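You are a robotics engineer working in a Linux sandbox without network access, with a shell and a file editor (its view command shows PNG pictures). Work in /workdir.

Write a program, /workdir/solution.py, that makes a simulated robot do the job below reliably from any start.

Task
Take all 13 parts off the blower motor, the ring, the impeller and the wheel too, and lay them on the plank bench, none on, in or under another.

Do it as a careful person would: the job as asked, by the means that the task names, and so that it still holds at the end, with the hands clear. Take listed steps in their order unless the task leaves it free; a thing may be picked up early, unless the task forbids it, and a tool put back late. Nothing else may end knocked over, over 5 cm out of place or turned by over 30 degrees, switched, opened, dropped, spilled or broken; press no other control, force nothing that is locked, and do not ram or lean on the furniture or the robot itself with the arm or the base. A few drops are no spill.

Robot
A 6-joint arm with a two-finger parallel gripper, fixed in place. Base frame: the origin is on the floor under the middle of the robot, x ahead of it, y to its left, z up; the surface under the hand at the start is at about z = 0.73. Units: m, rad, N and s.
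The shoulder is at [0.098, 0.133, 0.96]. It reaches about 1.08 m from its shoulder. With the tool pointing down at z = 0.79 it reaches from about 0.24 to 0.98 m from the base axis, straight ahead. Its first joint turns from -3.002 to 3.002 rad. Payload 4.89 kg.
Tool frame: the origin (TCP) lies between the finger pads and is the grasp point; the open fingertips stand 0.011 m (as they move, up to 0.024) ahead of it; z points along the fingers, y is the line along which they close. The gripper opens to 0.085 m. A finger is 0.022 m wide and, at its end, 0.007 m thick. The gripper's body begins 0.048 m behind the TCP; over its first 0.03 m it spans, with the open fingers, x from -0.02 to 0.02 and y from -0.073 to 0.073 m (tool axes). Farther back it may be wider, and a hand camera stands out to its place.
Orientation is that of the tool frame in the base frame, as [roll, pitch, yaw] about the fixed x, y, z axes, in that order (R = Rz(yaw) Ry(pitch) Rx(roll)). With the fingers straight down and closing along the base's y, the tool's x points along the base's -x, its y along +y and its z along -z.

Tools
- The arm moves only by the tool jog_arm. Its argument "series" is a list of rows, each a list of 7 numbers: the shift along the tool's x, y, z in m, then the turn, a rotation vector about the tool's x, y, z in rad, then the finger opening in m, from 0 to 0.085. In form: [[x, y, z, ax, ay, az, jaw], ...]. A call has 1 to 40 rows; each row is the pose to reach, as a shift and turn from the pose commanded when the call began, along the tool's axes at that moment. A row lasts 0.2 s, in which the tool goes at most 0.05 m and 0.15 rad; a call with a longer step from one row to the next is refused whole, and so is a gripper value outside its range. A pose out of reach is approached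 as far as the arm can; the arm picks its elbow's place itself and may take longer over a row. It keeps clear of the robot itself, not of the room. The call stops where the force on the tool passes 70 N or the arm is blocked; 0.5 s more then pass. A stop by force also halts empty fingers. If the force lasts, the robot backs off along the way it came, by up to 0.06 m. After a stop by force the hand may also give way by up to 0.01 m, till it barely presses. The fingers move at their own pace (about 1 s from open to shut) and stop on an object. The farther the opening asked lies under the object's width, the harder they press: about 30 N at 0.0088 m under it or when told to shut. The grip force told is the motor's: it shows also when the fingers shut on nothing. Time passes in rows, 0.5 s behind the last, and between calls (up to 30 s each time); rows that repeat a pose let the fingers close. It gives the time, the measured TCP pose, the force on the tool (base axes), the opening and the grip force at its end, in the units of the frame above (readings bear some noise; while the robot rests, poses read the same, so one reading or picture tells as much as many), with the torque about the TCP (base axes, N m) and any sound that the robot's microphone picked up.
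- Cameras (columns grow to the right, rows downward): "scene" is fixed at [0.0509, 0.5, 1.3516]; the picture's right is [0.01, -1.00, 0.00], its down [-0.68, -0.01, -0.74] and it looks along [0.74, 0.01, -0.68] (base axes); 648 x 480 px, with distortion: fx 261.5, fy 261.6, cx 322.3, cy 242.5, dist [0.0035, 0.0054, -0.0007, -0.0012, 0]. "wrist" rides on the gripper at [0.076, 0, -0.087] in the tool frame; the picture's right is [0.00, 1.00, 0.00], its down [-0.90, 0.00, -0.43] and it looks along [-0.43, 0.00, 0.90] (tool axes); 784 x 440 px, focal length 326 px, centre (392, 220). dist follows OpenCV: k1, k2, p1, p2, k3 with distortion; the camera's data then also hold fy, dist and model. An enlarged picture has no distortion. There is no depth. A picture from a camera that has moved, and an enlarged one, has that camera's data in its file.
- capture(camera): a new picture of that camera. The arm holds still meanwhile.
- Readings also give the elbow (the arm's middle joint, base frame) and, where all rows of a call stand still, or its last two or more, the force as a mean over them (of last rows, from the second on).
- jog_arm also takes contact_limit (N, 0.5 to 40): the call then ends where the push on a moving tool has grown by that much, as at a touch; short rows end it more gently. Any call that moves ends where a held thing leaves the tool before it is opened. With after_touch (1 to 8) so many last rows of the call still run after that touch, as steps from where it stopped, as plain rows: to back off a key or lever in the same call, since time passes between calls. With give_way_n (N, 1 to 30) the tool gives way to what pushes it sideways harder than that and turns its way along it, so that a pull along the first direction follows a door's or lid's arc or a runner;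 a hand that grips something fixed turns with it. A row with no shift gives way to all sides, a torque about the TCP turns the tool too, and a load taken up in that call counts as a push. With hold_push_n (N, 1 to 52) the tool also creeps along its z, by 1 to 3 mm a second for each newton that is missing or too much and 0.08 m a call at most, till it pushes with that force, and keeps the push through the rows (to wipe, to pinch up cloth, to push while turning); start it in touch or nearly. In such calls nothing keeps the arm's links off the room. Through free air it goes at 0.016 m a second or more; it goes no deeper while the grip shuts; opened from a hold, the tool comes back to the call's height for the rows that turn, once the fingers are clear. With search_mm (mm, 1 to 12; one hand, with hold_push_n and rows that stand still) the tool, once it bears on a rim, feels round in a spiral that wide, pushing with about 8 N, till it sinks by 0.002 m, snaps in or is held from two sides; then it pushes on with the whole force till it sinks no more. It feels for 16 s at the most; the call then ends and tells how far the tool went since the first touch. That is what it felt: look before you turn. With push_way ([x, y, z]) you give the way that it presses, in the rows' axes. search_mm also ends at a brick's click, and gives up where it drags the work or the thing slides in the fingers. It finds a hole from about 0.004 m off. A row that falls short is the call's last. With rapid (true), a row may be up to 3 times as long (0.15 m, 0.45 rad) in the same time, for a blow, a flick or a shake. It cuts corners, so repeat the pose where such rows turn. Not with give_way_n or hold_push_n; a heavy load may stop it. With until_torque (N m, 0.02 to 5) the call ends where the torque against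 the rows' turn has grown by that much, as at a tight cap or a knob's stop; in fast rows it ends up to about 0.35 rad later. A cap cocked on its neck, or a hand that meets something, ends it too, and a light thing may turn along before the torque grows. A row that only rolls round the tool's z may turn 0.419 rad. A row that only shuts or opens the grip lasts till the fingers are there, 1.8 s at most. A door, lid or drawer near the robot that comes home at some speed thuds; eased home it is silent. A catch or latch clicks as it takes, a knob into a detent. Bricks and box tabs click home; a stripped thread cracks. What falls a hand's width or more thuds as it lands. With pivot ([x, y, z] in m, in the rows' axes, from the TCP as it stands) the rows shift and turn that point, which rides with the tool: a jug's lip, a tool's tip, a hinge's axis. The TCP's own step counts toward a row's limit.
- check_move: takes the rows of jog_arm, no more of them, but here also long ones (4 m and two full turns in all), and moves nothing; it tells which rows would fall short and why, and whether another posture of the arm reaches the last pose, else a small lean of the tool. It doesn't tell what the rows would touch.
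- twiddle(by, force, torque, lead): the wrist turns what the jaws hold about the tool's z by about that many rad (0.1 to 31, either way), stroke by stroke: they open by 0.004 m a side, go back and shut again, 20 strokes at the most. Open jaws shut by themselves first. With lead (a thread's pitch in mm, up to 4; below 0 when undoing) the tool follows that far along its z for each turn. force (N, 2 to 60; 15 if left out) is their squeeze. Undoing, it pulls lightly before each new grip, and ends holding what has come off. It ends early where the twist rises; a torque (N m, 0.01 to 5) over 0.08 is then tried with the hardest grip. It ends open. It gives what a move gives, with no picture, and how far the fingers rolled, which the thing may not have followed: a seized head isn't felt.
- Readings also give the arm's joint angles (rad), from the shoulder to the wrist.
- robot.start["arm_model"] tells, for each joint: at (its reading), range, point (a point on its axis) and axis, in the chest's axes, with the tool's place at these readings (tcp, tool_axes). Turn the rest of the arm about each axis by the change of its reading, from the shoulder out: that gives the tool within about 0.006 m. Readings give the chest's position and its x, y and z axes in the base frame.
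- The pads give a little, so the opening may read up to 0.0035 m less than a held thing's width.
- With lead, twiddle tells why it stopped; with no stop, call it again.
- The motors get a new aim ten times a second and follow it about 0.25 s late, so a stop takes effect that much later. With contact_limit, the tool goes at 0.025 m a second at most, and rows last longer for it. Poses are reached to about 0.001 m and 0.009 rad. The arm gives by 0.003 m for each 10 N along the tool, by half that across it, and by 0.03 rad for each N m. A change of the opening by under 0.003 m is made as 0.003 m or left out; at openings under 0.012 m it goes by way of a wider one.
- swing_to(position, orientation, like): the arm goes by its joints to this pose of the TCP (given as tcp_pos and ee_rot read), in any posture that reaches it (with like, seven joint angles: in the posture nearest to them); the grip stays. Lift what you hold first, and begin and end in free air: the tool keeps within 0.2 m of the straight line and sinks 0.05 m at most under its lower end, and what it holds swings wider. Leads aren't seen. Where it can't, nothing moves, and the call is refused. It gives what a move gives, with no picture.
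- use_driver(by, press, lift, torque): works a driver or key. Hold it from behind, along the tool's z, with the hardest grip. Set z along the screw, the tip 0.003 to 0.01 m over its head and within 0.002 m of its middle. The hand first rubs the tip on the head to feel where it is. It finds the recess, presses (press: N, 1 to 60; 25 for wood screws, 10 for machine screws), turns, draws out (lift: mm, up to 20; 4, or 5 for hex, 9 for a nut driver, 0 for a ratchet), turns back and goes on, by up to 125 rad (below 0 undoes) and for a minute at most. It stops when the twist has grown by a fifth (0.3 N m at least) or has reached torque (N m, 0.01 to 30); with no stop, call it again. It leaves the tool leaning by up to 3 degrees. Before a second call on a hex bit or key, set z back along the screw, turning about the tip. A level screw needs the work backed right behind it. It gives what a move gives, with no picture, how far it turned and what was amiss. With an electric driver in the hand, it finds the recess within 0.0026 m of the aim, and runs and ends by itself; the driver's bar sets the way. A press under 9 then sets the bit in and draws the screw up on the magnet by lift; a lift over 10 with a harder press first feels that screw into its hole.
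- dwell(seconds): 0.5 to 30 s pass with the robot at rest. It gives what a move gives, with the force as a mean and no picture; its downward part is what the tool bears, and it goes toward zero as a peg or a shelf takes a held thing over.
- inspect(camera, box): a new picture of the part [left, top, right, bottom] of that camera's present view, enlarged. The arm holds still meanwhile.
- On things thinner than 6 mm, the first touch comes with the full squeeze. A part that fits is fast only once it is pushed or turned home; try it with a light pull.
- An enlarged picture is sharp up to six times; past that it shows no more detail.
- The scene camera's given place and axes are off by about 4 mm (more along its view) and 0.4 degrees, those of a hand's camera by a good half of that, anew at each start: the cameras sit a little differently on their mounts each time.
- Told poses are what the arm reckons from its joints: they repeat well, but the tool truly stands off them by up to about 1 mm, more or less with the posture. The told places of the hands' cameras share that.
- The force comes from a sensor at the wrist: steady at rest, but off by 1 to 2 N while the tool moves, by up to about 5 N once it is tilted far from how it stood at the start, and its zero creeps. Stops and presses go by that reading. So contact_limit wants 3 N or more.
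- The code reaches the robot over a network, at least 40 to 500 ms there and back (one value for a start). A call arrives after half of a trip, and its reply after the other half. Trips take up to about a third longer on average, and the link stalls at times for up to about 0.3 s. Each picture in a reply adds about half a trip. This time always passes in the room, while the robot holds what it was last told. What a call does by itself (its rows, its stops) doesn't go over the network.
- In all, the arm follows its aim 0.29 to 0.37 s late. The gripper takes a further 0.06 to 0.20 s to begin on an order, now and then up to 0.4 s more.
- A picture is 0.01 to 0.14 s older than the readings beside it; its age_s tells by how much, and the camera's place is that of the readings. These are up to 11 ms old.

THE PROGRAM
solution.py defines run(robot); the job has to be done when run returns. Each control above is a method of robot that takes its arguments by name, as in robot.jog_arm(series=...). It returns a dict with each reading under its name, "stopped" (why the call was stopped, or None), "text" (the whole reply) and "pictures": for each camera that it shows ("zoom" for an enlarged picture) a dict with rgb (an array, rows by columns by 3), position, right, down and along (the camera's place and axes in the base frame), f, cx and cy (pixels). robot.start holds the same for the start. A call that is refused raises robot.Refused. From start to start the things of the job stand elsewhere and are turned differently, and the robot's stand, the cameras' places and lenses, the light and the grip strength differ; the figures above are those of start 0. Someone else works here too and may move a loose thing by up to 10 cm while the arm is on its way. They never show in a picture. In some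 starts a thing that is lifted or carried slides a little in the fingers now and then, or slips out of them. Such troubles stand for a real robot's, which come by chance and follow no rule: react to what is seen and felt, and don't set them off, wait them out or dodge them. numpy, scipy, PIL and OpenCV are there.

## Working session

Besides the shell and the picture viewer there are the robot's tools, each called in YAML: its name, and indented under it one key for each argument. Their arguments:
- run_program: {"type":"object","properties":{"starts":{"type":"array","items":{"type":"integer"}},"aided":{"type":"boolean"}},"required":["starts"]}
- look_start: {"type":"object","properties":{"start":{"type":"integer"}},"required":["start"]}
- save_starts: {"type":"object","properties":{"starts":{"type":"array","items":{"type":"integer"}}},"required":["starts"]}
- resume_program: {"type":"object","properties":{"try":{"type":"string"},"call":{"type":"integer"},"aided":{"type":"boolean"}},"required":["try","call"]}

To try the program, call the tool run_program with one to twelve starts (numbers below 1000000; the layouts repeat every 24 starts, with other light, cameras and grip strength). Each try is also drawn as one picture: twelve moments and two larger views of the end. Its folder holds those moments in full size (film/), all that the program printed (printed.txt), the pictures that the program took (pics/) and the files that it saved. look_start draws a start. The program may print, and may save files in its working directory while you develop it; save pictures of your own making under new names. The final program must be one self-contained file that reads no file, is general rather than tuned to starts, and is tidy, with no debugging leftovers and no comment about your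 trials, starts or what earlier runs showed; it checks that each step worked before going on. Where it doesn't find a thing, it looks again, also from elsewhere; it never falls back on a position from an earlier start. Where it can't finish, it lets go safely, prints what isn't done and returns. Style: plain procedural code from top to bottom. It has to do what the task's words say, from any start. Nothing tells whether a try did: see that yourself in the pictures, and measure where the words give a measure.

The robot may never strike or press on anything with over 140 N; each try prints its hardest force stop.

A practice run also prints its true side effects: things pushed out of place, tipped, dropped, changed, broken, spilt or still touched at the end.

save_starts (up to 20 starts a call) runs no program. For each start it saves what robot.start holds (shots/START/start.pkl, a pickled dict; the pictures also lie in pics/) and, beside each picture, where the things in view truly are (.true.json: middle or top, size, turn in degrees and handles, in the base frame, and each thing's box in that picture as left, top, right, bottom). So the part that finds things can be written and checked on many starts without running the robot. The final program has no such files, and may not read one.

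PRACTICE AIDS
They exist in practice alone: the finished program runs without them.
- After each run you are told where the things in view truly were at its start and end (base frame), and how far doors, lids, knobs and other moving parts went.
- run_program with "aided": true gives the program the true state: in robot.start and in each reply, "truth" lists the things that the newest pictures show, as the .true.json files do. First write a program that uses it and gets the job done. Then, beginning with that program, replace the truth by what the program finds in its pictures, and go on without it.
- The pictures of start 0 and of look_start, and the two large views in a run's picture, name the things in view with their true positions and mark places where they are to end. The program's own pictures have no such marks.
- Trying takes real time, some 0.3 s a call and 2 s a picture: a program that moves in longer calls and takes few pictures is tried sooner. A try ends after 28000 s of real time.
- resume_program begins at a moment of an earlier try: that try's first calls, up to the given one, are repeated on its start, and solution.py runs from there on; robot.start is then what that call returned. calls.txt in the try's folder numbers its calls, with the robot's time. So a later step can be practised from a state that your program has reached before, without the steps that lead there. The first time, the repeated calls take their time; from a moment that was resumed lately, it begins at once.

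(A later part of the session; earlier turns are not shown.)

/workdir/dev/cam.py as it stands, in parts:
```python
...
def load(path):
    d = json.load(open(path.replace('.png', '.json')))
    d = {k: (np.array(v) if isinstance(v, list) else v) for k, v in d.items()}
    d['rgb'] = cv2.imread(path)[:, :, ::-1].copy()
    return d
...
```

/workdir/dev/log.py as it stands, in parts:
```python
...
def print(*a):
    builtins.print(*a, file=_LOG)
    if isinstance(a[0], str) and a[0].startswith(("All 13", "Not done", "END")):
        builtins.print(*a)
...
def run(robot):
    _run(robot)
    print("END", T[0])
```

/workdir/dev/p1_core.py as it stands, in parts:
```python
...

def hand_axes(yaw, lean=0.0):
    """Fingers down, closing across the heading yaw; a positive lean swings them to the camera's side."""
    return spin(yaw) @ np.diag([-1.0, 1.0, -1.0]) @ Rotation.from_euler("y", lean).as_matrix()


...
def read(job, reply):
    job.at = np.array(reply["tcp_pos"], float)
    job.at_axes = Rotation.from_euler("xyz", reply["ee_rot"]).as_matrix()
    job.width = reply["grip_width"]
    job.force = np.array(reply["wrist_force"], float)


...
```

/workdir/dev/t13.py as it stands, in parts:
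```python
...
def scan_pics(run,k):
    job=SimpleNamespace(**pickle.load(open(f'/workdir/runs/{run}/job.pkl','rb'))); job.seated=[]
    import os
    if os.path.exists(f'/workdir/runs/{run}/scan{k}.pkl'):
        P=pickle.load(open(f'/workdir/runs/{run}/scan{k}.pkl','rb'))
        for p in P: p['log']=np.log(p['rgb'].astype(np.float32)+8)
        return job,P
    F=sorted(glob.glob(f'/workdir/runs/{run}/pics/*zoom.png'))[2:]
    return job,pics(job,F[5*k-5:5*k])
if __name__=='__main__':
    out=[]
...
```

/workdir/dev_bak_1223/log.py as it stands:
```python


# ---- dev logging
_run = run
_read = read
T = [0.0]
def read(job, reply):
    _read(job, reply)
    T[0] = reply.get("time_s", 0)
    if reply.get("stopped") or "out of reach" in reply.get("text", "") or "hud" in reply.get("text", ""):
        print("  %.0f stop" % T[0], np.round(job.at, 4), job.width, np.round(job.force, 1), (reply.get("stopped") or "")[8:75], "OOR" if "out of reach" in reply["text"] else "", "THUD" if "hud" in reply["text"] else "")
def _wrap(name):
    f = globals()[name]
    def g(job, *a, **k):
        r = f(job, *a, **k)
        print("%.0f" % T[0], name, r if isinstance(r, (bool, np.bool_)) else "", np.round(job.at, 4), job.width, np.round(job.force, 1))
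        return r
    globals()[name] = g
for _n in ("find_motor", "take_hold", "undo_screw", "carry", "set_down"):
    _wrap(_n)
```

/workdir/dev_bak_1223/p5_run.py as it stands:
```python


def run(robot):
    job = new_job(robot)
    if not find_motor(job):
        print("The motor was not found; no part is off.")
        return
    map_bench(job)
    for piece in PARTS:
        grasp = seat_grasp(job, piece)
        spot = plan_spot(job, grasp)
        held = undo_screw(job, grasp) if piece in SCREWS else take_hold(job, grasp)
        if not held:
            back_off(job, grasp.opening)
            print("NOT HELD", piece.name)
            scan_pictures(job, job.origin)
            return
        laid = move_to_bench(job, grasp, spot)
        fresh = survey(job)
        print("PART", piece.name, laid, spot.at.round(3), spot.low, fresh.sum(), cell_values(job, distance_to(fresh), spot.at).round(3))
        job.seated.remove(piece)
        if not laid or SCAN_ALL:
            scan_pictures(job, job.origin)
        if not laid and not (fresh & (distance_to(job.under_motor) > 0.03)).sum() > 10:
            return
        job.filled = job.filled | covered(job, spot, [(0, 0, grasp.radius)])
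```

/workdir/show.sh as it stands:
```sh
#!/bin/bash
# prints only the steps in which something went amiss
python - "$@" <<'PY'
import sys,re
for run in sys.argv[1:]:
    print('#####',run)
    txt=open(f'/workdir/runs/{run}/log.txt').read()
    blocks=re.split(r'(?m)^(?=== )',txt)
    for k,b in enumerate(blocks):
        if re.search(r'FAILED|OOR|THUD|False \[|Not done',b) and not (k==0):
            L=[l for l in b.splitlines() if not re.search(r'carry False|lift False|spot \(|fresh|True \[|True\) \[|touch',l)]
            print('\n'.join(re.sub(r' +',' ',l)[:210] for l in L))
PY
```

```bash
cd /workdir && cat dev/p5_run.py dev/log.py dev/inject.py
```

```text
def least_failed(job, grasps):
    """The first of the grasps whose like has failed the least, if any is still worth a try."""
    failures = [int(sum(weight for tried, weight in job.failed if np.linalg.norm(tried.at - grasp.at) < 0.008
                        and abs(wrap(tried.yaw - grasp.yaw, np.pi)) < 0.35)) for grasp in grasps]
    return grasps[np.argmin(failures)] if min(failures, default=3) < 3 else None


def touches(mask, other):
    return distance_to(other)[mask].min(initial=1.0) < 0.004


def in_seat(job, piece, heap):
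    play = 0.008 if piece is ROTOR else 0.003
    return np.mean(heap[:, 2] < top_of(job, piece.solids, heap, play) + 3 * play) > 0.85


def clear_motor(job, piece=None):
    """Takes what lies loose on or against the motor to the bench, and the piece if it is still in its seat.

    Tells whether that seat is empty at the end, and whether the motor is clear.
    """
    for tries_left in range(TRIES, -1, -1):
        points = scan(job, job.origin)
        found = heaps(points, ~as_surveyed(job, job.foreign, points))
        strays = [heap for heap in found if ground(job, points[heap], 0.012).max() > job.origin[2] + 0.005]
        if job.held and any(cell_values(job, job.behind_motor, points[heap]).all() for heap in found):
            job.arrived = True
        seated = bool(piece) and (any(in_seat(job, piece, points[heap]) for heap in strays) or not (strays or job.arrived))
        grasps = [grasp for heap in strays for grasp in loose_grasps(job, points, heap)]
        grasp = least_failed(job, [seat_grasp(job, piece)] + grasps if seated else grasps)
        if not (grasp and tries_left):
            return not seated, not strays
        transfer(job, grasp)


def tidy_bench(job):
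    """Moves a part that has fallen on or against an older one, or into the way of those to come.

    Tells whether it lies apart from the older ones at the end.
    """
    parts = job.older & ~job.foreign
    gate = covered(job, in_room(job, GATE), 0.0, [(0, 0, 0.05)] if job.seated else [])
    for _ in range(TRIES):
        if not touches(job.fallen, parts | gate) or touches(job.fallen, job.foreign):
            break
        points = scan(job, job.grid[job.fallen].mean(0))
        new, old = as_surveyed(job, job.fallen, points), as_surveyed(job, job.older, points)
        own = [heap for heap in heaps(points, new | ~old) if new[heap].mean() > 0.3][:1]
        if not own:
            break
        near = cKDTree(points[own[0], :2]).query(points[:, :2])[0] < 0.012
        beneath = [heap for heap in heaps(points, as_surveyed(job, parts, points) & ~own[0]) if near[heap].any()][:1]
        grasp = least_failed(job, [grasp for heap in own + beneath for grasp in loose_grasps(job, points, heap)])
        if not grasp:
            break
        transfer(job, grasp)
    return not touches(job.fallen, parts)


# ---------------------------------------------------------------- the job

def begin_step(job):
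    """Starts the record of one step: what lay on the bench before it, and what has happened in it."""
    job.older, job.fallen, job.failed = job.taken, joined(job, []), []
    job.held = job.arrived = False


def take_off(job, piece):
    """Moves a part to the bench, going after it where it is missed or slips out. Tells whether its seat is empty."""
    begin_step(job)
    job.seated.remove(piece)
    if transfer(job, seat_grasp(job, piece)):
        return True
    off, clear = clear_motor(job, piece)
    if not tidy_bench(job):
        job.undone.append(f"the {piece.name} may lie on or against another part")
    if not off and job.held and clear:
        job.undone.append(f"the {piece.name} slipped out and was not seen again")
    elif not off:
        job.seated.insert(0, piece)
    return piece not in job.seated


def strip_motor(job):
    if not find_motor(job):
        job.undone.append("the motor was not found")
        return
    map_bench(job)
    for piece in PARTS:
        if not take_off(job, piece):
            return
    begin_step(job)
    if not clear_motor(job)[1]:
        job.undone.append("a loose part still lies on or against the motor")
    if not tidy_bench(job):
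        job.undone.append("a part may lie on or against another")
    survey(job)
    if len(patches(job.taken & ~job.foreign, 8)) < len(PARTS):
        job.undone.append("not all parts can be seen to lie apart")


def run(robot):
    job = new_job(robot)
    try:
        strip_motor(job)
    except robot.Refused as refusal:
        job.undone.append(f"the robot refused a call ({refusal})")
        if job.aim[2] == 0.0 and still_held(job):
            feel_down(job, BENCH_GUESS, limit=4.0)
        back_off(job, job.width + 0.014)
    job.undone += [f"the {piece.name} is still on the motor" for piece in job.seated]
    print("Not done: " + "; ".join(job.undone) + "." if job.undone else "All 13 parts lie apart on the bench.")


# ---- dev logging
import pickle, builtins
_LOG = open("log.txt", "w", buffering=1)
np.set_printoptions(suppress=True, linewidth=200)
def print(*a):
    builtins.print(*a, file=_LOG)
    if isinstance(a[0], str) and a[0].startswith(("All 13", "Not done", "END")):
        builtins.print(*a)
_read = read
T = [0.0]
def read(job, reply):
    _read(job, reply)
    T[0] = reply.get("time_s", 0)
    if reply.get("stopped") or "out of reach" in reply.get("text", "") or "hud" in reply.get("text", ""):
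        why = reply.get("stopped") or ""
        why = "touch" if "as much as was asked" in why else "LEFT" if "left the tool" in why else why[:70]
        print("  %.0f stop" % T[0], P(job), job.width, np.round(job.force, 1), why, "OOR" if "out of reach" in reply["text"] else "", "THUD" if "hud" in reply["text"] else "")
def P(job):
    return np.round(in_motor(job, job.at), 4) if hasattr(job, "origin") else np.round(job.at, 4)
def _wrap(name, always=False):
    f = globals()[name]
    def g(job, *a, **k):
        r = f(job, *a, **k)
        if always or not r:
            print("%.0f" % T[0], name, r if isinstance(r, (bool, np.bool_, tuple)) else "", P(job) if name != "find_motor" else np.round(job.at, 4), job.width, np.round(job.force, 1))
        return r
    globals()[name] = g
for _n in ("find_motor", "clear_motor", "tidy_bench", "take_hold", "undo_screw"):
    _wrap(_n, True)
for _n in ("lift", "carry", "set_down", "reach_down"):
    _wrap(_n)
_take_off = take_off
def take_off(job, piece):
    print("==", piece.name)
    if piece is WHEEL:
        pickle.dump(dict(origin=job.origin, yaw=job.yaw, eye_error=job.eye_error), open("job.pkl", "wb"))
    return _take_off(job, piece)
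_transfer = transfer
def transfer(job, grasp):
    if hasattr(grasp, "worth"):
        print("  loose", np.round(in_motor(job, grasp.at), 4), "yaw %.2f w %.4f op %.4f worth %.4f drop %.3f clear %.3f" % (grasp.yaw, grasp.width, grasp.opening, grasp.worth, grasp.drop, grasp.clear - job.origin[2]))
    r = _transfer(job, grasp)
    if not r:
        print("  TRANSFER FAILED arrived", job.arrived, "fallen", [(int(p.sum()), np.round(in_motor(job, job.grid[p].mean(0))[:2], 3).tolist()) for p in patches(job.fallen, 1)])
    return r
_plan_spot = plan_spot
def plan_spot(job, grasp):
    s = _plan_spot(job, grasp)
    print("  spot", s and (np.round(in_motor(job, s.at)[:2], 3).tolist(), round(float(s.yaw), 2), bool(s.low)))
    return s
LAST = []
_take_picture = take_picture
def take_picture(job, box=None):
    p = _take_picture(job, box)
    LAST[:] = LAST[-4:] + [{k: v for k, v in p.items() if k not in ("log", "clear")}]
    return p
_survey = survey
SV = [0]
def survey(job):
    r = _survey(job)
    SV[0] += 1
    im = np.uint8(255 * (np.clip(np.exp(job.view.colour) - 8, 0, 255) / 255) ** 0.7)[..., ::-1].copy()
    for m, c in ((job.taken, (255, 255, 0)), (job.foreign, (255, 0, 255)), (joined(job, r), (0, 255, 0))):
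        im[ndimage.binary_dilation(m) & ~m] = c
    cv2.imwrite("survey%02d.png" % SV[0], im[70:400, 60:540][::-1, ::-1])
    print("  fresh", [(int(p.sum()), np.round(in_motor(job, job.grid[p].mean(0))[:2], 2).tolist()) for p in r], len(patches(job.taken & ~job.foreign, 8)))
    return r
_scan = scan
SC = [0]
def scan(job, centre):
    p = _scan(job, centre)
    SC[0] += 1
    np.save("scan%d.npy" % SC[0], in_motor(job, p))
    pickle.dump(LAST[-5:], open("scan%d.pkl" % SC[0], "wb"))
    print("  %.0f scan%d" % (T[0], SC[0]), [(int(h.sum()), np.round(in_motor(job, np.percentile(p[h], [1, 99], axis=0)) * 1000).astype(int).T.tolist()) for h in heaps(p, np.ones(len(p), bool))])
    return p
_run = run
def run(robot):
    _run(robot)
    print("END", T[0])


# ---- dev: practice drops
import random
_rng = random.Random()
CHANCE = 0.4
_follow, _lift0, _carry0 = follow, lift, carry
DROP = dict(armed=None, phase=None, count=0)
def follow(job, path, **limits):
    if DROP["armed"] and DROP["armed"] == DROP["phase"] and len(path) > 1:
        DROP["armed"] = None
        k = _rng.randrange(len(path)) if DROP["phase"] == "lift" else int(_rng.random() ** 1.6 * (len(path) - 1))
        if DROP["phase"] == "lift":
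            _follow(job, path[:k + 1], **limits)
            path, k = [job.aim], 0
        cut = path[:k] + [(p, a, min(job.width + 0.008, OPEN)) for p, a, _ in path[k:k + 2]]
        _follow(job, cut)
        _follow(job, [(job.aim[0], job.aim[1], 0.0)])
        DROP["count"] += 1
        print("  %.0f INJECT" % T[0], DROP["phase"], P(job))
        return False
    return _follow(job, path, **limits)
def lift(job, grasp):
    u = _rng.random()
    DROP["armed"] = None if u > CHANCE * (0.5 if job.failed else 1) else "lift" if _rng.random() < 0.3 else "carry"
    DROP["phase"] = "lift"
    r = _lift0(job, grasp)
    DROP["phase"] = None
    return r
def carry(job, grasp, spot):
    DROP["phase"] = "carry"
    r = _carry0(job, grasp, spot)
    DROP["phase"] = None
    return r
```

```bash
cd /workdir && ./show.sh 020_start22 020_start4; ls runs/020_start22 | head -80
```

```text
##### 020_start22
== belt wheel
 38 stop [-0.0523 0. 0.2083] 0.042 [-0.1 -0.3 0.4] THUD
 40 INJECT carry [-0.0523 0. 0.2083]
 TRANSFER FAILED arrived True fallen [(418, [-0.219, 0.007])]
 59 scan1 [(98, [[-81, -77], [-216, -178], [4, 6]])]
== right bell screw
 203 INJECT carry [-0.1464 0.2315 0.0604]
 TRANSFER FAILED arrived True fallen [(60, [-0.031, 0.354])]
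 223 scan2 [(101, [[-80, -76], [-214, -177], [5, 8]])]
== end bell
 373 stop [-0.1109 0.2698 0.0913] 0.0277 [-0.1 1.7 -0.2] LEFT 
 TRANSFER FAILED arrived True fallen [(1640, [-0.023, 0.186])]
 392 scan3 [(1236, [[-60, 25], [128, 205], [6, 34]]), (122, [[-80, -74], [-216, -176], [4, 8]])]
== rotor
 478 INJECT carry [-0.0563 0.0001 0.2021]
 TRANSFER FAILED arrived True fallen [(109, [-0.032, 0.426])]
 497 scan4 [(1147, [[-60, 25], [148, 206], [8, 33]]), (899, [[-13, 48], [-16, 16], [103, 177]]), (136, [[-85, -74], [-216, -172], [4, 8]])]
 loose [ 0.0441 -0.0105 0.183 ] yaw 1.42 w 0.0055 op 0.0335 worth -0.0312 drop 0.125 clear 0.110
 507 stop [ 0.0442 -0.0106 0.183 ] 0.0 [0. 0.5 0.2] LEFT 
507 take_hold False [ 0.0442 -0.0106 0.183 ] 0.0 [0. 0.5 0.2]
 TRANSFER FAILED arrived True fallen [(109, [-0.032, 0.426])]
 525 scan5 [(1154, [[-60, 25], [147, 205], [7, 35]]), (1015, [[-16, 51], [-15, 17], [100, 175]]), (101, [[-81, -75], [-216, -177], [4, 8]])]
525 clear_motor (True, False) [-0.0539 0.0444 0.2497] 0.0851 [-0.6 0.5 -0.3]
== stator
539 reach_down False [-0. -0.0001 0.1626] 0.0764 [-1.2 0.7 -0.1]
539 take_hold False [-0. -0.0001 0.1626] 0.0764 [-1.2 0.7 -0.1]
 TRANSFER FAILED arrived False fallen []
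 556 scan6 [(1615, [[-29, 51], [-29, 28], [91, 173]]), (1133, [[-60, 25], [148, 206], [7, 35]]), (109, [[-80, -74], [-217, -177], [4, 8]])]
 loose [ 0.0454 -0.0082 0.177 ] yaw 1.32 w 0.0054 op 0.0334 worth -0.0350 drop 0.131 clear 0.110
569 take_hold False [ 0.0452 -0.0084 0.1771] 0.0 [-0.1 0.7 0.9]
 TRANSFER FAILED arrived False fallen []
 586 scan7 [(1649, [[-28, 50], [-29, 28], [90, 174]]), (1173, [[-60, 25], [148, 207], [7, 31]]), (91, [[-81, -77], [-215, -192], [4, 8]])]
586 clear_motor (True, False) [-0.0543 0.0438 0.2495] 0.0848 [0.5 1.2 0.3]
== burnt wire ring
600 reach_down False [0.0006 0.0002 0.1674] 0.0661 [-1. 0.3 0. ]
600 take_hold False [0.0006 0.0002 0.1674] 0.0661 [-1. 0.3 0. ]
 TRANSFER FAILED arrived False fallen []
 617 scan8 [(1674, [[-28, 51], [-29, 28], [90, 174]]), (1212, [[-61, 25], [148, 206], [6, 31]]), (93, [[-81, -76], [-216, -177], [4, 8]])]
 loose [0.0402 0.022 0.162 ] yaw -1.28 w 0.0109 op 0.0389 worth -0.0461 drop 0.117 clear 0.110
634 take_hold False [0.0401 0.022 0.1619] 0.0 [0.2 1.1 0.3]
 TRANSFER FAILED arrived False fallen []
 651 scan9 [(1387, [[-29, 45], [-29, 28], [91, 178]]), (1175, [[-60, 25], [148, 206], [8, 32]]), (111, [[-81, -76], [-215, -176], [4, 8]])]
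 loose [ 0.0425 -0.0072 0.1781] yaw 1.52 w 0.0052 op 0.0332 worth -0.0349 drop 0.133 clear 0.110
 666 stop [ 0.0371 -0.0037 0.178 ] 0.0 [0.4 1.3 0.3] LEFT 
666 take_hold False [ 0.0371 -0.0037 0.178 ] 0.0 [0.4 1.3 0.3]
 TRANSFER FAILED arrived False fallen []
 683 scan10 [(1444, [[-22, 55], [-27, 31], [45, 159]]), (1165, [[-60, 25], [150, 206], [7, 32]]), (74, [[-81, -77], [-216, -176], [4, 7]])]
 loose [0.0192 0.0085 0.1224] yaw -1.18 w 0.0610 op 0.0850 worth -0.0640 drop 0.087 clear 0.110
 703 stop [0.0093 0.0048 0.1226] 0.0109 [-6.4 -0.3 3.6] LEFT 
706 take_hold False [0.0092 0.0048 0.1225] 0.0109 [-7.2 -1.5 5.5]
 TRANSFER FAILED arrived False fallen []
 724 scan11 [(1166, [[-24, 32], [-29, 29], [78, 165]]), (1163, [[-60, 25], [148, 207], [7, 30]]), (129, [[-81, -76], [-216, -176], [4, 8]])]
724 clear_motor (True, False) [-0.0537 0.0435 0.2496] 0.0851 [0. 0.8 0.6]
== bronze sleeve
740 reach_down False [0.0026 0.0008 0.1193] 0.0325 [-0.4 0. 0.3]
740 take_hold False [0.0026 0.0008 0.1193] 0.0325 [-0.4 0. 0.3]
 TRANSFER FAILED arrived False fallen []
 758 scan12 [(1172, [[-23, 32], [-29, 29], [91, 165]]), (1169, [[-60, 25], [148, 207], [9, 32]]), (108, [[-81, -76], [-213, -176], [4, 8]])]
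758 clear_motor (True, False) [-0.0541 0.0441 0.2494] 0.0851 [0.3 0.4 0.4]
== capacitor
 785 INJECT carry [-0.2805 -0.279 0.0679]
 TRANSFER FAILED arrived True fallen [(446, [-0.274, -0.272])]
 805 scan13 [(1098, [[-24, 33], [-30, 29], [90, 165]]), (1079, [[-60, 25], [147, 208], [5, 33]]), (121, [[-80, -74], [-215, -174], [5, 10]])]
805 clear_motor (True, False) [-0.0538 0.0442 0.2496] 0.0851 [0.8 1.3 0.6]
== connector block
 827 INJECT carry [-0.0827 -0.0309 0.0925]
 TRANSFER FAILED arrived True fallen [(654, [-0.113, 0.273])]
 847 scan14 [(1191, [[-61, 25], [148, 206], [7, 30]]), (1185, [[-25, 32], [-29, 29], [92, 165]]), (261, [[-46, -22], [-78, -46], [52, 62]]), (89, [[-81, -76], [-218, -191], [4, 8]])]
 869 INJECT lift [-0.0359 -0.0624 0.0931]
 TRANSFER FAILED arrived True fallen []
 889 scan15 [(1170, [[-25, 32], [-29, 29], [86, 166]]), (1130, [[-60, 25], [148, 205], [5, 34]]), (279, [[-39, -19], [-77, -46], [48, 66]]), (81, [[-81, -76], [-216, -179], [4, 8]])]
 loose [-0.0286 -0.0617 0.0683] yaw 1.19 w 0.0198 op 0.0478 worth 0.0097 drop 0.033 clear 0.110
 939 scan16 [(1173, [[-23, 32], [-29, 29], [92, 165]]), (1134, [[-60, 25], [148, 207], [6, 34]]), (138, [[-86, -74], [-213, -177], [4, 9]])]
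939 clear_motor (True, False) [-0.0539 0.0441 0.25 ] 0.0851 [0.6 1.3 0.2]
 949 scan17 [(1187, [[-25, 32], [-29, 29], [91, 165]]), (1159, [[-61, 25], [147, 208], [5, 33]]), (48, [[-81, -77], [-215, -192], [4, 8]])]
949 clear_motor (True, False) [-0.0549 0.0434 0.2496] 0.0851 [ 1.2 0.3 -0.1]
Not done: a loose part still lies on or against the motor.
END 957.7
##### 020_start4
== right bell screw
 193 INJECT carry [-0.1904 -0.0631 0.0617]
 TRANSFER FAILED arrived True fallen [(38, [-0.156, -0.024])]
 213 scan1 [(226, [[-13, 2], [-206, -147], [4, 10]]), (90, [[-99, -85], [189, 225], [5, 8]])]
 223 scan2 [(63, [[-162, -153], [-33, -24], [11, 13]])]
 loose [-0.1576 -0.0282 0.0255] yaw -1.64 w 0.0094 op 0.0374 worth 0.0172 drop 0.025 clear 0.050
== left bell screw
 370 INJECT carry [-0.1301 -0.0865 0.0613]
 TRANSFER FAILED arrived True fallen [(73, [-0.03, 0.35])]
 390 scan3 [(216, [[-13, 1], [-207, -147], [4, 11]]), (97, [[-98, -84], [188, 224], [6, 12]]), (42, [[-131, -126], [-34, -24], [11, 16]])]
 400 scan4 [(716, [[-135, -86], [189, 234], [4, 14]]), (285, [[-167, -132], [273, 307], [5, 15]]), (168, [[-32, -30], [316, 359], [6, 6]])]
 loose [-0.0311 0.3374 0.0254] yaw -1.59 w 0.0036 op 0.0316 worth 0.0115 drop 0.025 clear 0.050
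 405 stop [-0.1353 0.3068 0.2438] 0.0313 [-0.5 -0.1 -0.4] OOR 
405 reach_down False [-0.1353 0.3068 0.2438] 0.0313 [-0.5 -0.1 -0.4]
405 take_hold False [-0.1353 0.3068 0.2438] 0.0313 [-0.5 -0.1 -0.4]
 406 stop [-0.1359 0.3054 0.2503] 0.0313 [-0.5 0.3 -0.4] OOR 
 TRANSFER FAILED arrived True fallen [(73, [-0.03, 0.35])]
 422 scan5 [(719, [[-136, -86], [190, 233], [4, 20]]), (284, [[-168, -133], [273, 307], [7, 18]]), (167, [[-31, -30], [318, 361], [6, 6]])]
 loose [-0.0307 0.3492 0.0254] yaw -1.59 w 0.0028 op 0.0308 worth 0.0076 drop 0.025 clear 0.050
 427 stop [-0.1373 0.3094 0.2444] 0.0313 [-0.4 0. -0.5] OOR 
427 reach_down False [-0.1373 0.3094 0.2444] 0.0313 [-0.4 0. -0.5]
427 take_hold False [-0.1373 0.3094 0.2444] 0.0313 [-0.4 0. -0.5]
 429 stop [-0.1382 0.3075 0.2536] 0.0313 [-0.1 0. -1.1] OOR 
 TRANSFER FAILED arrived True fallen [(73, [-0.03, 0.35])]
 444 scan6 [(737, [[-136, -87], [187, 234], [4, 18]]), (289, [[-167, -132], [272, 307], [5, 18]]), (169, [[-32, -30], [317, 361], [6, 6]])]
 loose [-0.0309 0.3289 0.0254] yaw -1.59 w 0.0028 op 0.0308 worth 0.0074 drop 0.025 clear 0.050
 450 stop [-0.133 0.3043 0.244 ] 0.0309 [-0.4 -0.2 -0.5] OOR 
450 reach_down False [-0.133 0.3043 0.244 ] 0.0309 [-0.4 -0.2 -0.5]
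450 take_hold False [-0.133 0.3043 0.244 ] 0.0309 [-0.4 -0.2 -0.5]
 451 stop [-0.1334 0.3032 0.2507] 0.0309 [-0.2 -0.4 -0.7] OOR 
 TRANSFER FAILED arrived True fallen [(73, [-0.03, 0.35])]
 466 scan7 [(676, [[-136, -87], [190, 234], [4, 12]]), (289, [[-167, -132], [272, 307], [8, 14]]), (170, [[-32, -30], [316, 360], [6, 6]])]
 loose [-0.0308 0.3383 0.023 ] yaw 0.01 w 0.0448 op 0.0728 worth 0.0063 drop 0.023 clear 0.050
 471 stop [-0.1301 0.308 0.2436] 0.0731 [-0.5 -0.3 -0.5] OOR 
471 reach_down False [-0.1301 0.308 0.2436] 0.0731 [-0.5 -0.3 -0.5]
471 take_hold False [-0.1301 0.308 0.2436] 0.0731 [-0.5 -0.3 -0.5]
 473 stop [-0.1317 0.307 0.2505] 0.0731 [-0.1 0.2 -0.6] OOR 
 TRANSFER FAILED arrived True fallen [(73, [-0.03, 0.35])]
 488 scan8 [(790, [[-136, -86], [189, 233], [4, 16]]), (265, [[-167, -132], [274, 308], [6, 18]]), (168, [[-32, -30], [318, 361], [6, 6]])]
 loose [-0.0307 0.3394 0.0255] yaw 1.91 w 0.0101 op 0.0381 worth -0.0005 drop 0.025 clear 0.050
 493 stop [-0.1193 0.3125 0.2412] 0.0384 [-0.5 -0.5 -0.1] OOR 
493 reach_down False [-0.1193 0.3125 0.2412] 0.0384 [-0.5 -0.5 -0.1]
493 take_hold False [-0.1193 0.3125 0.2412] 0.0384 [-0.5 -0.5 -0.1]
 495 stop [-0.12 0.3114 0.2496] 0.0384 [-0.3 -0.3 -1. ] OOR 
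 TRANSFER FAILED arrived True fallen [(73, [-0.03, 0.35])]
 511 scan9 [(735, [[-136, -87], [188, 233], [4, 30]]), (287, [[-167, -132], [272, 307], [6, 15]]), (169, [[-32, -31], [316, 359], [6, 6]])]
 loose [-0.0314 0.3371 0.0255] yaw 1.11 w 0.0130 op 0.0410 worth -0.0029 drop 0.025 clear 0.050
 517 stop [-0.122 0.3104 0.2421] 0.0408 [-0.6 0. -0.4] OOR 
517 reach_down False [-0.122 0.3104 0.2421] 0.0408 [-0.6 0. -0.4]
517 take_hold False [-0.122 0.3104 0.2421] 0.0408 [-0.6 0. -0.4]
 518 stop [-0.1233 0.3091 0.2513] 0.0408 [-0.2 -0.7 -0.6] OOR 
 TRANSFER FAILED arrived True fallen [(73, [-0.03, 0.35])]
 534 scan10 [(740, [[-136, -85], [190, 233], [4, 13]]), (279, [[-167, -132], [273, 307], [7, 15]]), (168, [[-32, -30], [317, 359], [6, 6]])]
 loose [-0.0312 0.338 0.0236] yaw -0.39 w 0.0406 op 0.0686 worth -0.0030 drop 0.024 clear 0.050
 540 stop [-0.1308 0.3081 0.2431] 0.0694 [-0.3 -0.2 -0.1] OOR 
540 reach_down False [-0.1308 0.3081 0.2431] 0.0694 [-0.3 -0.2 -0.1]
540 take_hold False [-0.1308 0.3081 0.2431] 0.0694 [-0.3 -0.2 -0.1]
 542 stop [-0.1323 0.307 0.2509] 0.0694 [-0.6 -0.5 -1. ] OOR 
 TRANSFER FAILED arrived True fallen [(73, [-0.03, 0.35])]
 558 scan11 [(643, [[-136, -87], [191, 233], [4, 15]]), (268, [[-167, -132], [272, 308], [7, 16]]), (168, [[-32, -31], [315, 358], [6, 6]])]
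 loose [-0.0315 0.3369 0.0237] yaw 0.41 w 0.0399 op 0.0679 worth -0.0036 drop 0.024 clear 0.050
 563 stop [-0.1292 0.3078 0.2426] 0.0683 [-0.1 -0.2 -0.5] OOR 
563 reach_down False [-0.1292 0.3078 0.2426] 0.0683 [-0.1 -0.2 -0.5]
563 take_hold False [-0.1292 0.3078 0.2426] 0.0683 [-0.1 -0.2 -0.5]
 565 stop [-0.1303 0.3068 0.2521] 0.0683 [-0.3 -0.5 -1.2] OOR 
 TRANSFER FAILED arrived True fallen [(73, [-0.03, 0.35])]
569 tidy_bench False [-0.1349 -0.0023 0.4483] 0.0853 [0.6 0.7 0.1]
== end bell
 592 INJECT carry [-0.1301 -0.2279 0.0908]
 TRANSFER FAILED arrived True fallen [(1417, [-0.123, -0.184])]
 612 scan12 [(815, [[-148, -95], [-203, -143], [6, 35]]), (233, [[-13, 1], [-207, -147], [5, 11]]), (100, [[-99, -84], [188, 224], [6, 12]]), (38, [[-130, -126], [-32, -24], [12, 15]])]
== shaft bearing
 668 INJECT carry [-0.1645 -0.0433 0.0862]
 TRANSFER FAILED arrived True fallen [(161, [-0.132, -0.001])]
 688 scan13 [(685, [[-145, -95], [-202, -142], [14, 35]]), (228, [[-13, 1], [-206, -148], [4, 9]]), (93, [[-98, -84], [188, 224], [6, 12]]), (84, [[-129, -122], [-32, 3], [5, 11]])]
 698 scan14 [(963, [[-156, -98], [-205, -144], [14, 32]]), (607, [[-184, -133], [106, 155], [4, 11]]), (346, [[-136, -88], [186, 214], [4, 11]]), (264, [[-144, -123], [-34, 6], [6, 13]])]
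 loose [-0.1336 -0.0052 0.0252] yaw -1.63 w 0.0224 op 0.0504 worth 0.0096 drop 0.025 clear 0.050
== rotor
 762 stop [-0.1297 0.0003 0.1565] 0.016 [-2.6 -1.1 -1.6] THUD
 763 INJECT carry [-0.1297 0.0003 0.1565]
 TRANSFER FAILED arrived True fallen [(1016, [-0.173, 0.023])]
 781 scan15 [(694, [[-147, -95], [-204, -143], [14, 35]]), (238, [[-13, 2], [-209, -147], [5, 11]]), (72, [[-95, -84], [198, 224], [5, 11]]), (28, [[-130, -125], [-33, -23], [10, 15]])]
 791 scan16 [(1037, [[-246, -136], [-6, 44], [6, 30]]), (847, [[-134, -85], [186, 228], [5, 14]]), (836, [[-184, -133], [104, 153], [5, 12]]), (330, [[-153, -102], [-177, -144], [13, 20]]), (99, [[-135, -126], 
 loose [-0.17 0.0121 0.0244] yaw -0.30 w 0.0333 op 0.0613 worth 0.0135 drop 0.024 clear 0.050
== burnt wire ring
 893 INJECT lift [ 0.0002 -0. 0.1014]
 TRANSFER FAILED arrived True fallen [(638, [-0.158, 0.133])]
 912 scan17 [(669, [[-146, -95], [-204, -142], [14, 33]]), (263, [[-22, 23], [-19, 19], [45, 51]]), (238, [[-13, 2], [-207, -146], [4, 10]]), (119, [[-99, -84], [186, 225], [5, 11]]), (41, [[-130, -126], [-32, 
 964 scan18 [(697, [[-150, -96], [-203, -143], [15, 33]]), (193, [[-12, 1], [-207, -148], [4, 9]]), (80, [[-99, -85], [188, 225], [5, 11]]), (36, [[-131, -126], [-32, -25], [10, 12]])]
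== bronze sleeve
 985 INJECT carry [-0.1039 -0.0005 0.0978]
 TRANSFER FAILED arrived True fallen [(161, [-0.078, 0.009])]
 1004 scan19 [(687, [[-153, -95], [-204, -143], [12, 32]]), (234, [[-13, 2], [-207, -147], [4, 11]]), (159, [[-92, -69], [-6, 13], [6, 16]]), (78, [[-99, -84], [191, 225], [4, 11]]), (27, [[-131, -127], [-32, -
 loose [-0.083 0.0036 0.0253] yaw -0.04 w 0.0205 op 0.0485 worth 0.0094 drop 0.025 clear 0.050
 1060 scan20 [(695, [[-146, -95], [-202, -143], [15, 34]]), (240, [[-13, 2], [-209, -147], [4, 10]]), (91, [[-96, -84], [199, 224], [6, 10]]), (31, [[-129, -125], [-33, -23], [10, 12]])]
== capacitor
 1088 INJECT carry [-0.1742 -0.0714 0.1078]
 TRANSFER FAILED arrived True fallen [(633, [-0.161, 0.011])]
 1106 scan21 [(678, [[-146, -95], [-201, -143], [15, 35]]), (241, [[-13, 2], [-207, -147], [4, 9]]), (79, [[-97, -85], [198, 225], [4, 7]]), (29, [[-82, -77], [-38, -32], [4, 7]])]
 1117 scan22 [(812, [[-184, -133], [104, 153], [4, 13]]), (782, [[-292, -258], [-178, -123], [4, 31]]), (720, [[-156, -99], [-189, -143], [15, 30]]), (667, [[-134, -84], [185, 216], [4, 15]]), (372, [[-189, -14
 loose [-0.1641 0.0038 0.0249] yaw 0.78 w 0.0271 op 0.0551 worth 0.0158 drop 0.025 clear 0.050
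== connector block
 1205 scan23 [(660, [[-146, -95], [-201, -144], [15, 33]]), (224, [[-13, 1], [-207, -147], [4, 11]]), (93, [[-98, -85], [190, 225], [4, 8]]), (44, [[-81, -77], [-38, -30], [4, 7]])]
Not done: the left bell screw may lie on or against another part.
END 1212.9
calls.txt
film
film.png
job.pkl
log.txt
pics
printed.txt
scan1.npy
scan1.pkl
scan10.npy
scan10.pkl
scan11.npy
scan11.pkl
scan12.npy
scan12.pkl
scan13.npy
scan13.pkl
scan14.npy
scan14.pkl
scan15.npy
scan15.pkl
scan16.npy
scan16.pkl
scan17.npy
scan17.pkl
scan2.npy
scan2.pkl
scan3.npy
scan3.pkl
scan4.npy
scan4.pkl
scan5.npy
scan5.pkl
scan6.npy
scan6.pkl
scan7.npy
scan7.pkl
scan8.npy
scan8.pkl
scan9.npy
scan9.pkl
solution.py
survey01.png
survey02.png
survey03.png
survey04.png
survey05.png
survey06.png
survey07.png
survey08.png
survey09.png
survey10.png
survey11.png
survey12.png
survey13.png
survey14.png
survey15.png
survey16.png
survey17.png
survey18.png
survey19.png
survey20.png
survey21.png
```

```bash
cd /workdir && python - <<'E'
import cv2, numpy as np
def m(run, ids):
    return np.hstack([cv2.imread(f'runs/{run}/survey{i:02d}.png') for i in ids])
a=m('020_start4',[3,4,5]); b=m('020_start22',[2,3,4]); c=m('020_start22',[8,9,10])
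cv2.imwrite('pics/a.png', np.vstack([a,b,c]))
E
```

```text
(no output)
```

View /workdir/pics/a.png

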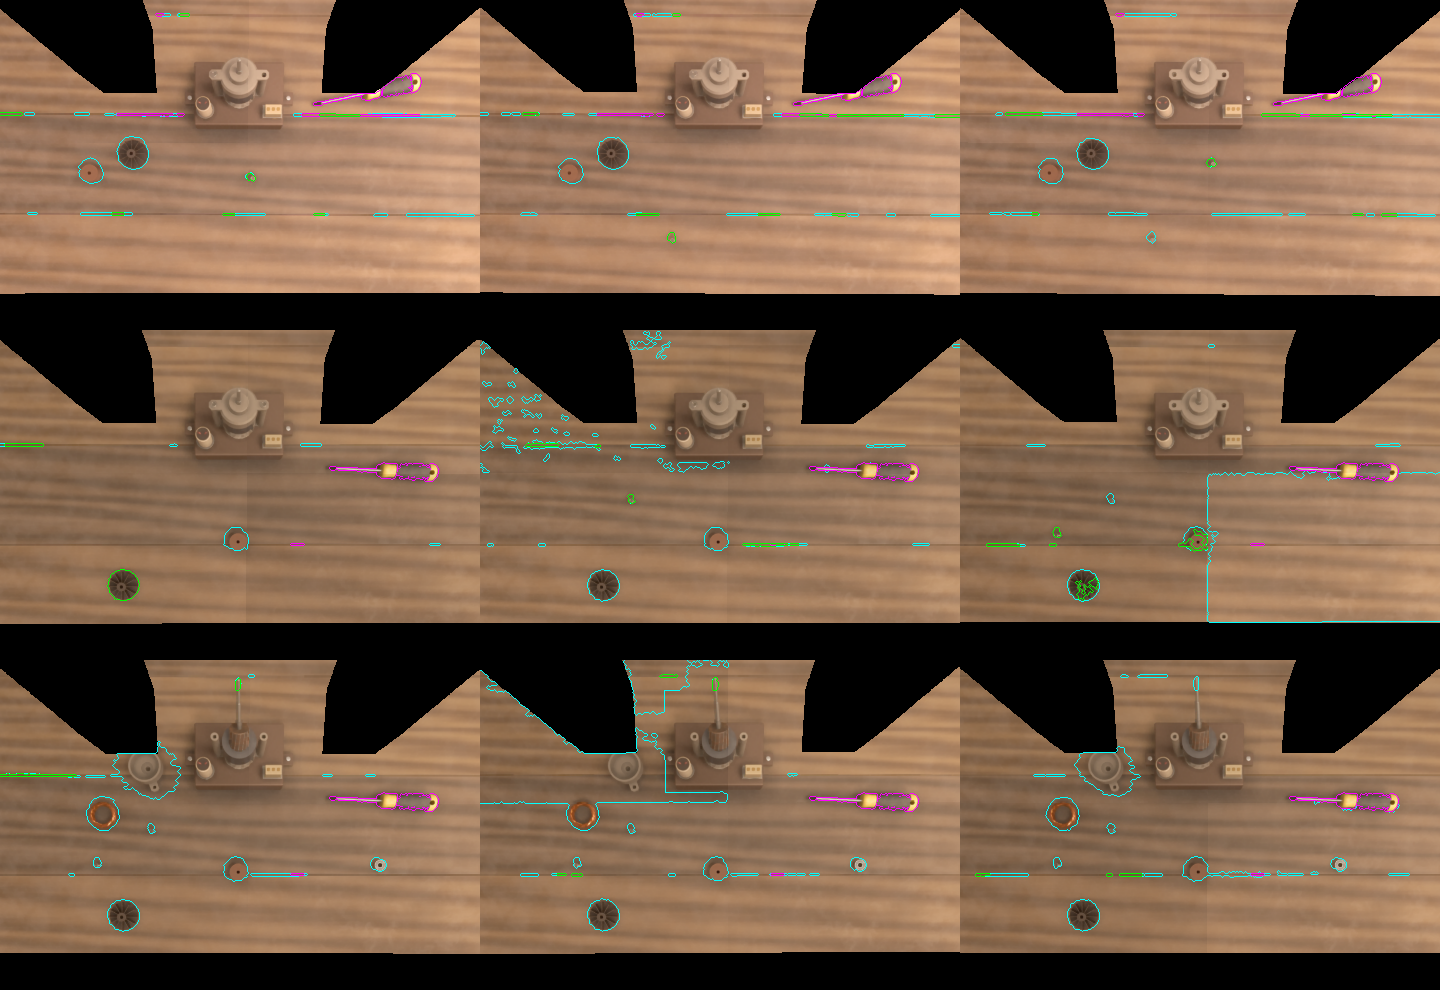

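```bash
cd /workdir && ls runs/020_start22/pics | head -40; ls runs/020_start22/pics | wc -l; cat runs/020_start22/pics/$(ls runs/020_start22/pics | grep json | sed -n 8p); head -30 runs/020_start22/calls.txt | cut -c1-200; ls dev
```

```text
000_scene.json
000_scene.png
000_wrist.json
000_wrist.png
002_wrist.json
002_wrist.png
005_zoom.json
005_zoom.png
008_zoom.json
008_zoom.png
013_zoom.json
013_zoom.png
014_zoom.json
014_zoom.png
015_zoom.json
015_zoom.png
016_zoom.json
016_zoom.png
019_zoom.json
019_zoom.png
020_zoom.json
020_zoom.png
021_zoom.json
021_zoom.png
022_zoom.json
022_zoom.png
035_zoom.json
035_zoom.png
036_zoom.json
036_zoom.png
037_zoom.json
037_zoom.png
038_zoom.json
038_zoom.png
041_zoom.json
041_zoom.png
043_zoom.json
043_zoom.png
045_zoom.json
045_zoom.png
364
{"position": [0.4897, 0.4487, 1.2795], "right": [-0.0058, 1.0, 0.0035], "down": [0.7687, 0.0022, 0.6396], "along": [0.6396, 0.0064, -0.7687], "f": 652.2, "cx": 764.0, "cy": 40.0, "age_s": 0.022}1 2.5 s jog_arm
2 2.5 s capture
3 6.0 s jog_arm
4 6.0 s inspect
5 11.9 s jog_arm
6 12.0 s inspect
7 13.9 s jog_arm
8 19.2 s jog_arm
9 23.3 s jog_arm
10 23.4 s inspect
11 23.5 s inspect
12 23.6 s inspect
13 23.7 s inspect
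14 25.5 s jog_arm
15 25.5 s inspect
16 25.6 s inspect
17 25.7 s inspect
18 26.0 s inspect
19 29.6 s jog_arm
20 33.1 s jog_arm
21 34.6 s jog_arm
22 36.6 s jog_arm
23 38.4 s jog_arm
24 39.9 s jog_arm
25 41.6 s jog_arm
26 44.3 s jog_arm
27 47.6 s jog_arm
28 47.6 s inspect
29 47.8 s inspect
30 47.9 s inspect
base.py
cam.py
e1.py
e2.py
e3.py
e4.py
e5.py
e6.py
e7.py
fit.py
fit2.py
inject.py
log.py
p1_core.py
p2_bench.py
p3_take.py
p4_scan.py
p5_run.py
t1.py
t10.py
t11.py
t12.py
t13.py
t14.py
t2.py
t3.py
t4.py
t5.py
t6.py
t7.py
t8.py
t9.py
x.py
```

```bash
cd /workdir && cat > dev/t15.py <<'E'
"""Offline replay of the bench views of a run."""
import sys, json, glob, pickle, os
sys.path.insert(0, '/workdir')
import numpy as np, cv2
from types import SimpleNamespace
src = ''.join(open(f'/workdir/dev/{p}.py').read() for p in ('p1_core', 'p2_bench', 'p3_take', 'p4_scan', 'p5_run'))
S = {}
exec(src, S)
def groups(run):
    files = sorted(glob.glob(f'/workdir/runs/{run}/pics/*_zoom.json'), key=lambda f: int(os.path.basename(f).split('_')[0]))
    pics = []
    for f in files:
        j = json.load(open(f))
        if abs(j['cx'] - 764) < 2 or abs(j['cx'] - 20) < 2:
            j['file'] = f[:-5] + '.png'
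            pics.append(j)
    return [pics[i:i + 4] for i in range(0, len(pics) - 3, 4)]
class Robot:
    def __init__(s): s.queue = []
    def inspect(s, camera, box):
        j = dict(s.queue.pop(0))
        for k in ('right', 'down', 'along'): j[k] = np.array(j[k])
        j['rgb'] = cv2.imread(j['file'])[..., ::-1].copy()
        return {'pictures': {'zoom': j}}
def setup(run):
    d = pickle.load(open(f'/workdir/runs/{run}/job.pkl', 'rb'))
    G = groups(run)
    job = SimpleNamespace(robot=Robot(), at_axes=S['hand_axes'](d['yaw'], 0.2), seated=list(S['PARTS']), **d)
    S['travel'] = lambda *a, **k: True
    job.robot.queue = G[0] + G[1]
    S['map_bench'](job)
    front = [g for g in G[2:] if abs(g[0]['along'][2] - G[1][0]['along'][2]) < 0.03 and abs(g[0]['along'][0] - G[1][0]['along'][0]) < 0.05]
    return job, front
def draw(job, fresh):
    im = np.uint8(255 * (np.clip(np.exp(job.view.colour) - 8, 0, 255) / 255) ** 0.7)[..., ::-1].copy()
    for m, c in ((job.taken, (255, 255, 0)), (job.foreign, (255, 0, 255)), (S['joined'](job, fresh), (0, 255, 0))):
        im[S['ndimage'].binary_dilation(m) & ~m] = c
    return im[70:400, 60:540][::-1, ::-1]
if __name__ == '__main__':
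    rows = []
    for arg in sys.argv[1:]:
        run, *ids = arg.split(',')
        job, front = setup(run)
        ims = []
        out = []
        for k, g in enumerate(front, 1):
            job.robot.queue = list(g)
            fresh = S['survey'](job)
            out.append('%d:%d%s' % (k, len(S['patches'](job.taken & ~job.foreign, 8)), [int(p.sum()) for p in fresh]))
            if str(k) in ids: ims.append(draw(job, fresh))
        print(run, ' '.join(out).replace(', ', ','))
        if ims: rows.append(np.hstack((ims + [ims[0] * 0] * 3)[:3]))
    if rows: cv2.imwrite('/workdir/pics/a.png', np.vstack(rows))
E
python dev/t15.py 020_start4 020_start22 020_start0
python - <<'E'
import sys; sys.path.insert(0,'/workdir/dev')
from t15 import *
G=groups('020_start4')
a=cv2.imread(G[1][2]['file']); b=cv2.imread(G[4][2]['file']); c=cv2.imread(G[1][1]['file']); d=cv2.imread(G[4][1]['file'])
cv2.imwrite('/workdir/pics/a.png', np.vstack([np.hstack([a,b]),np.hstack([c,d])]))
E
```

```text
020_start4 1:19[10,15,16,31,166,214,8,23,449,226,93,22,60,20,10,62] 2:28[23,8,719,17,30,106,56] 3:21[11,12,23,39,57,53,18] 4:25[52,32,21,22,23,109,67,51,30,14] 5:24[30,10,12,47,100,73,73] 6:25[29,231,69,98,9] 7:22[34,53,114,137,87] 8:23[47,12,40,48,13,10] 9:15[9,127,11738,9,9,33,11,28,20,24,11,10,48,45,3288,6986,58,11,11,14,770,128,50,25,13] 10:26[14,8,8,50,232,10,81,48,26] 11:24[110,68,25,75,50,65,19] 12:23[87,13,207,59,91,461,16,21,22] 13:28[11,32,18,16,20,14,39] 14:25[33,19,12,1417,8,30] 15:30[14,103,22,747,11,90,15,40] 16:22[69,161,75,134,148,8,20,48,10,12,14] 17:23[188,22,17,11,30,58,48] 18:34[1016,13,21,97,117,12,18,8] 19:26[974,72,169,53] 20:53[1716,10,43,80,73,58,43,12] 21:28[11,17,631,60,48,17,26,8] 22:27[540,8,81,21,62,56,14] 23:93[8,112,28,10,161,54,25,10] 24:32[56,22,11,166,55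,68,41,20] 25:32[60,242,21,36,55,95,634,698,94,54,23,50,82] 26:29[613,59,17,52,50,10] 27:38[46,53,16,292,128,63,46,26] 28:29[190,214,52,15,23,42,46,441,49,19,137,113,32,8,60]
020_start22 1:27[418,54,15,11,8,63,11,20,10,8,18,258,72,16,10,8,13,61,9,20,13,50,8,12,164,11,12] 2:7[705,76] 3:95[65,9,32,8,60] 4:10[131,144,12,63,48] 5:15[42,1640,10] 6:17[48,761,31] 7:18[22,71,17,159] 8:19[109,40] 9:19[19,14,9,50,31] 10:23[44,10,22] 11:16[17,13,38,53,9] 12:22[11,56,10] 13:28[10,11,14,16,14,28] 14:19[12,97,68] 15:20[8,207,16,15] 16:24[13,21,20,120] 17:26[445,54,8] 18:24[70,62,45,37,14,11,98,8,654,12] 19:12[] 20:24[323,22,30,13,9,24,8,42] 21:19[]
020_start0 1:10[457,10,11,8,19540,33,11350,19,8,12] 2:20[708,8] 3:11[12,13,41,19] 4:13[32,16,55,21] 5:17[8,46,14] 6:9[48,8,1251] 7:54[698,216,16,104,74,46,40,70,9,8,73,51,8,12,105,115,33,9,8] 8:21[30,18,13,919] 9:16[823] 10:149[104,25,147,221,170,17,129,53,9,53,20,17,14,71,23,53,9,15,19,17,24,27,26,39,27,10,9,46,28,21,11,10,436,82,122,23,185,15,8,52,17,16,16,101,32,78,20,9,22,72,42,80,117,13,12,15,8,8,17,23,12,45,84,11,51,51,28,34,12,12,9,18,13,10,21,39,22,8,18,21,13,15,22,8,29,14,139,16,177,9,11,30,14,115,27,32,38,44,9,11,10,24,10,18,25,9,15,11,8,25,9,118,17,21,17,10,19,46,30,18,12,17,46,9,17,15,8,15,17,8,12,14,11,13,10,42,16,8,16,12] 11:15[33,12,12,1209,8,66] 12:20[925,12] 13:16[10,9,23] 14:26[121,112,829,14,22,1324,111,531,8,9,65,50,63,10] 15:14[1114,10] 16:17[609,11,10] 17:17[183,96,12] 18:24[13,395,8,11] 19:21[15,14,105,279,8] 20:21[]
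```

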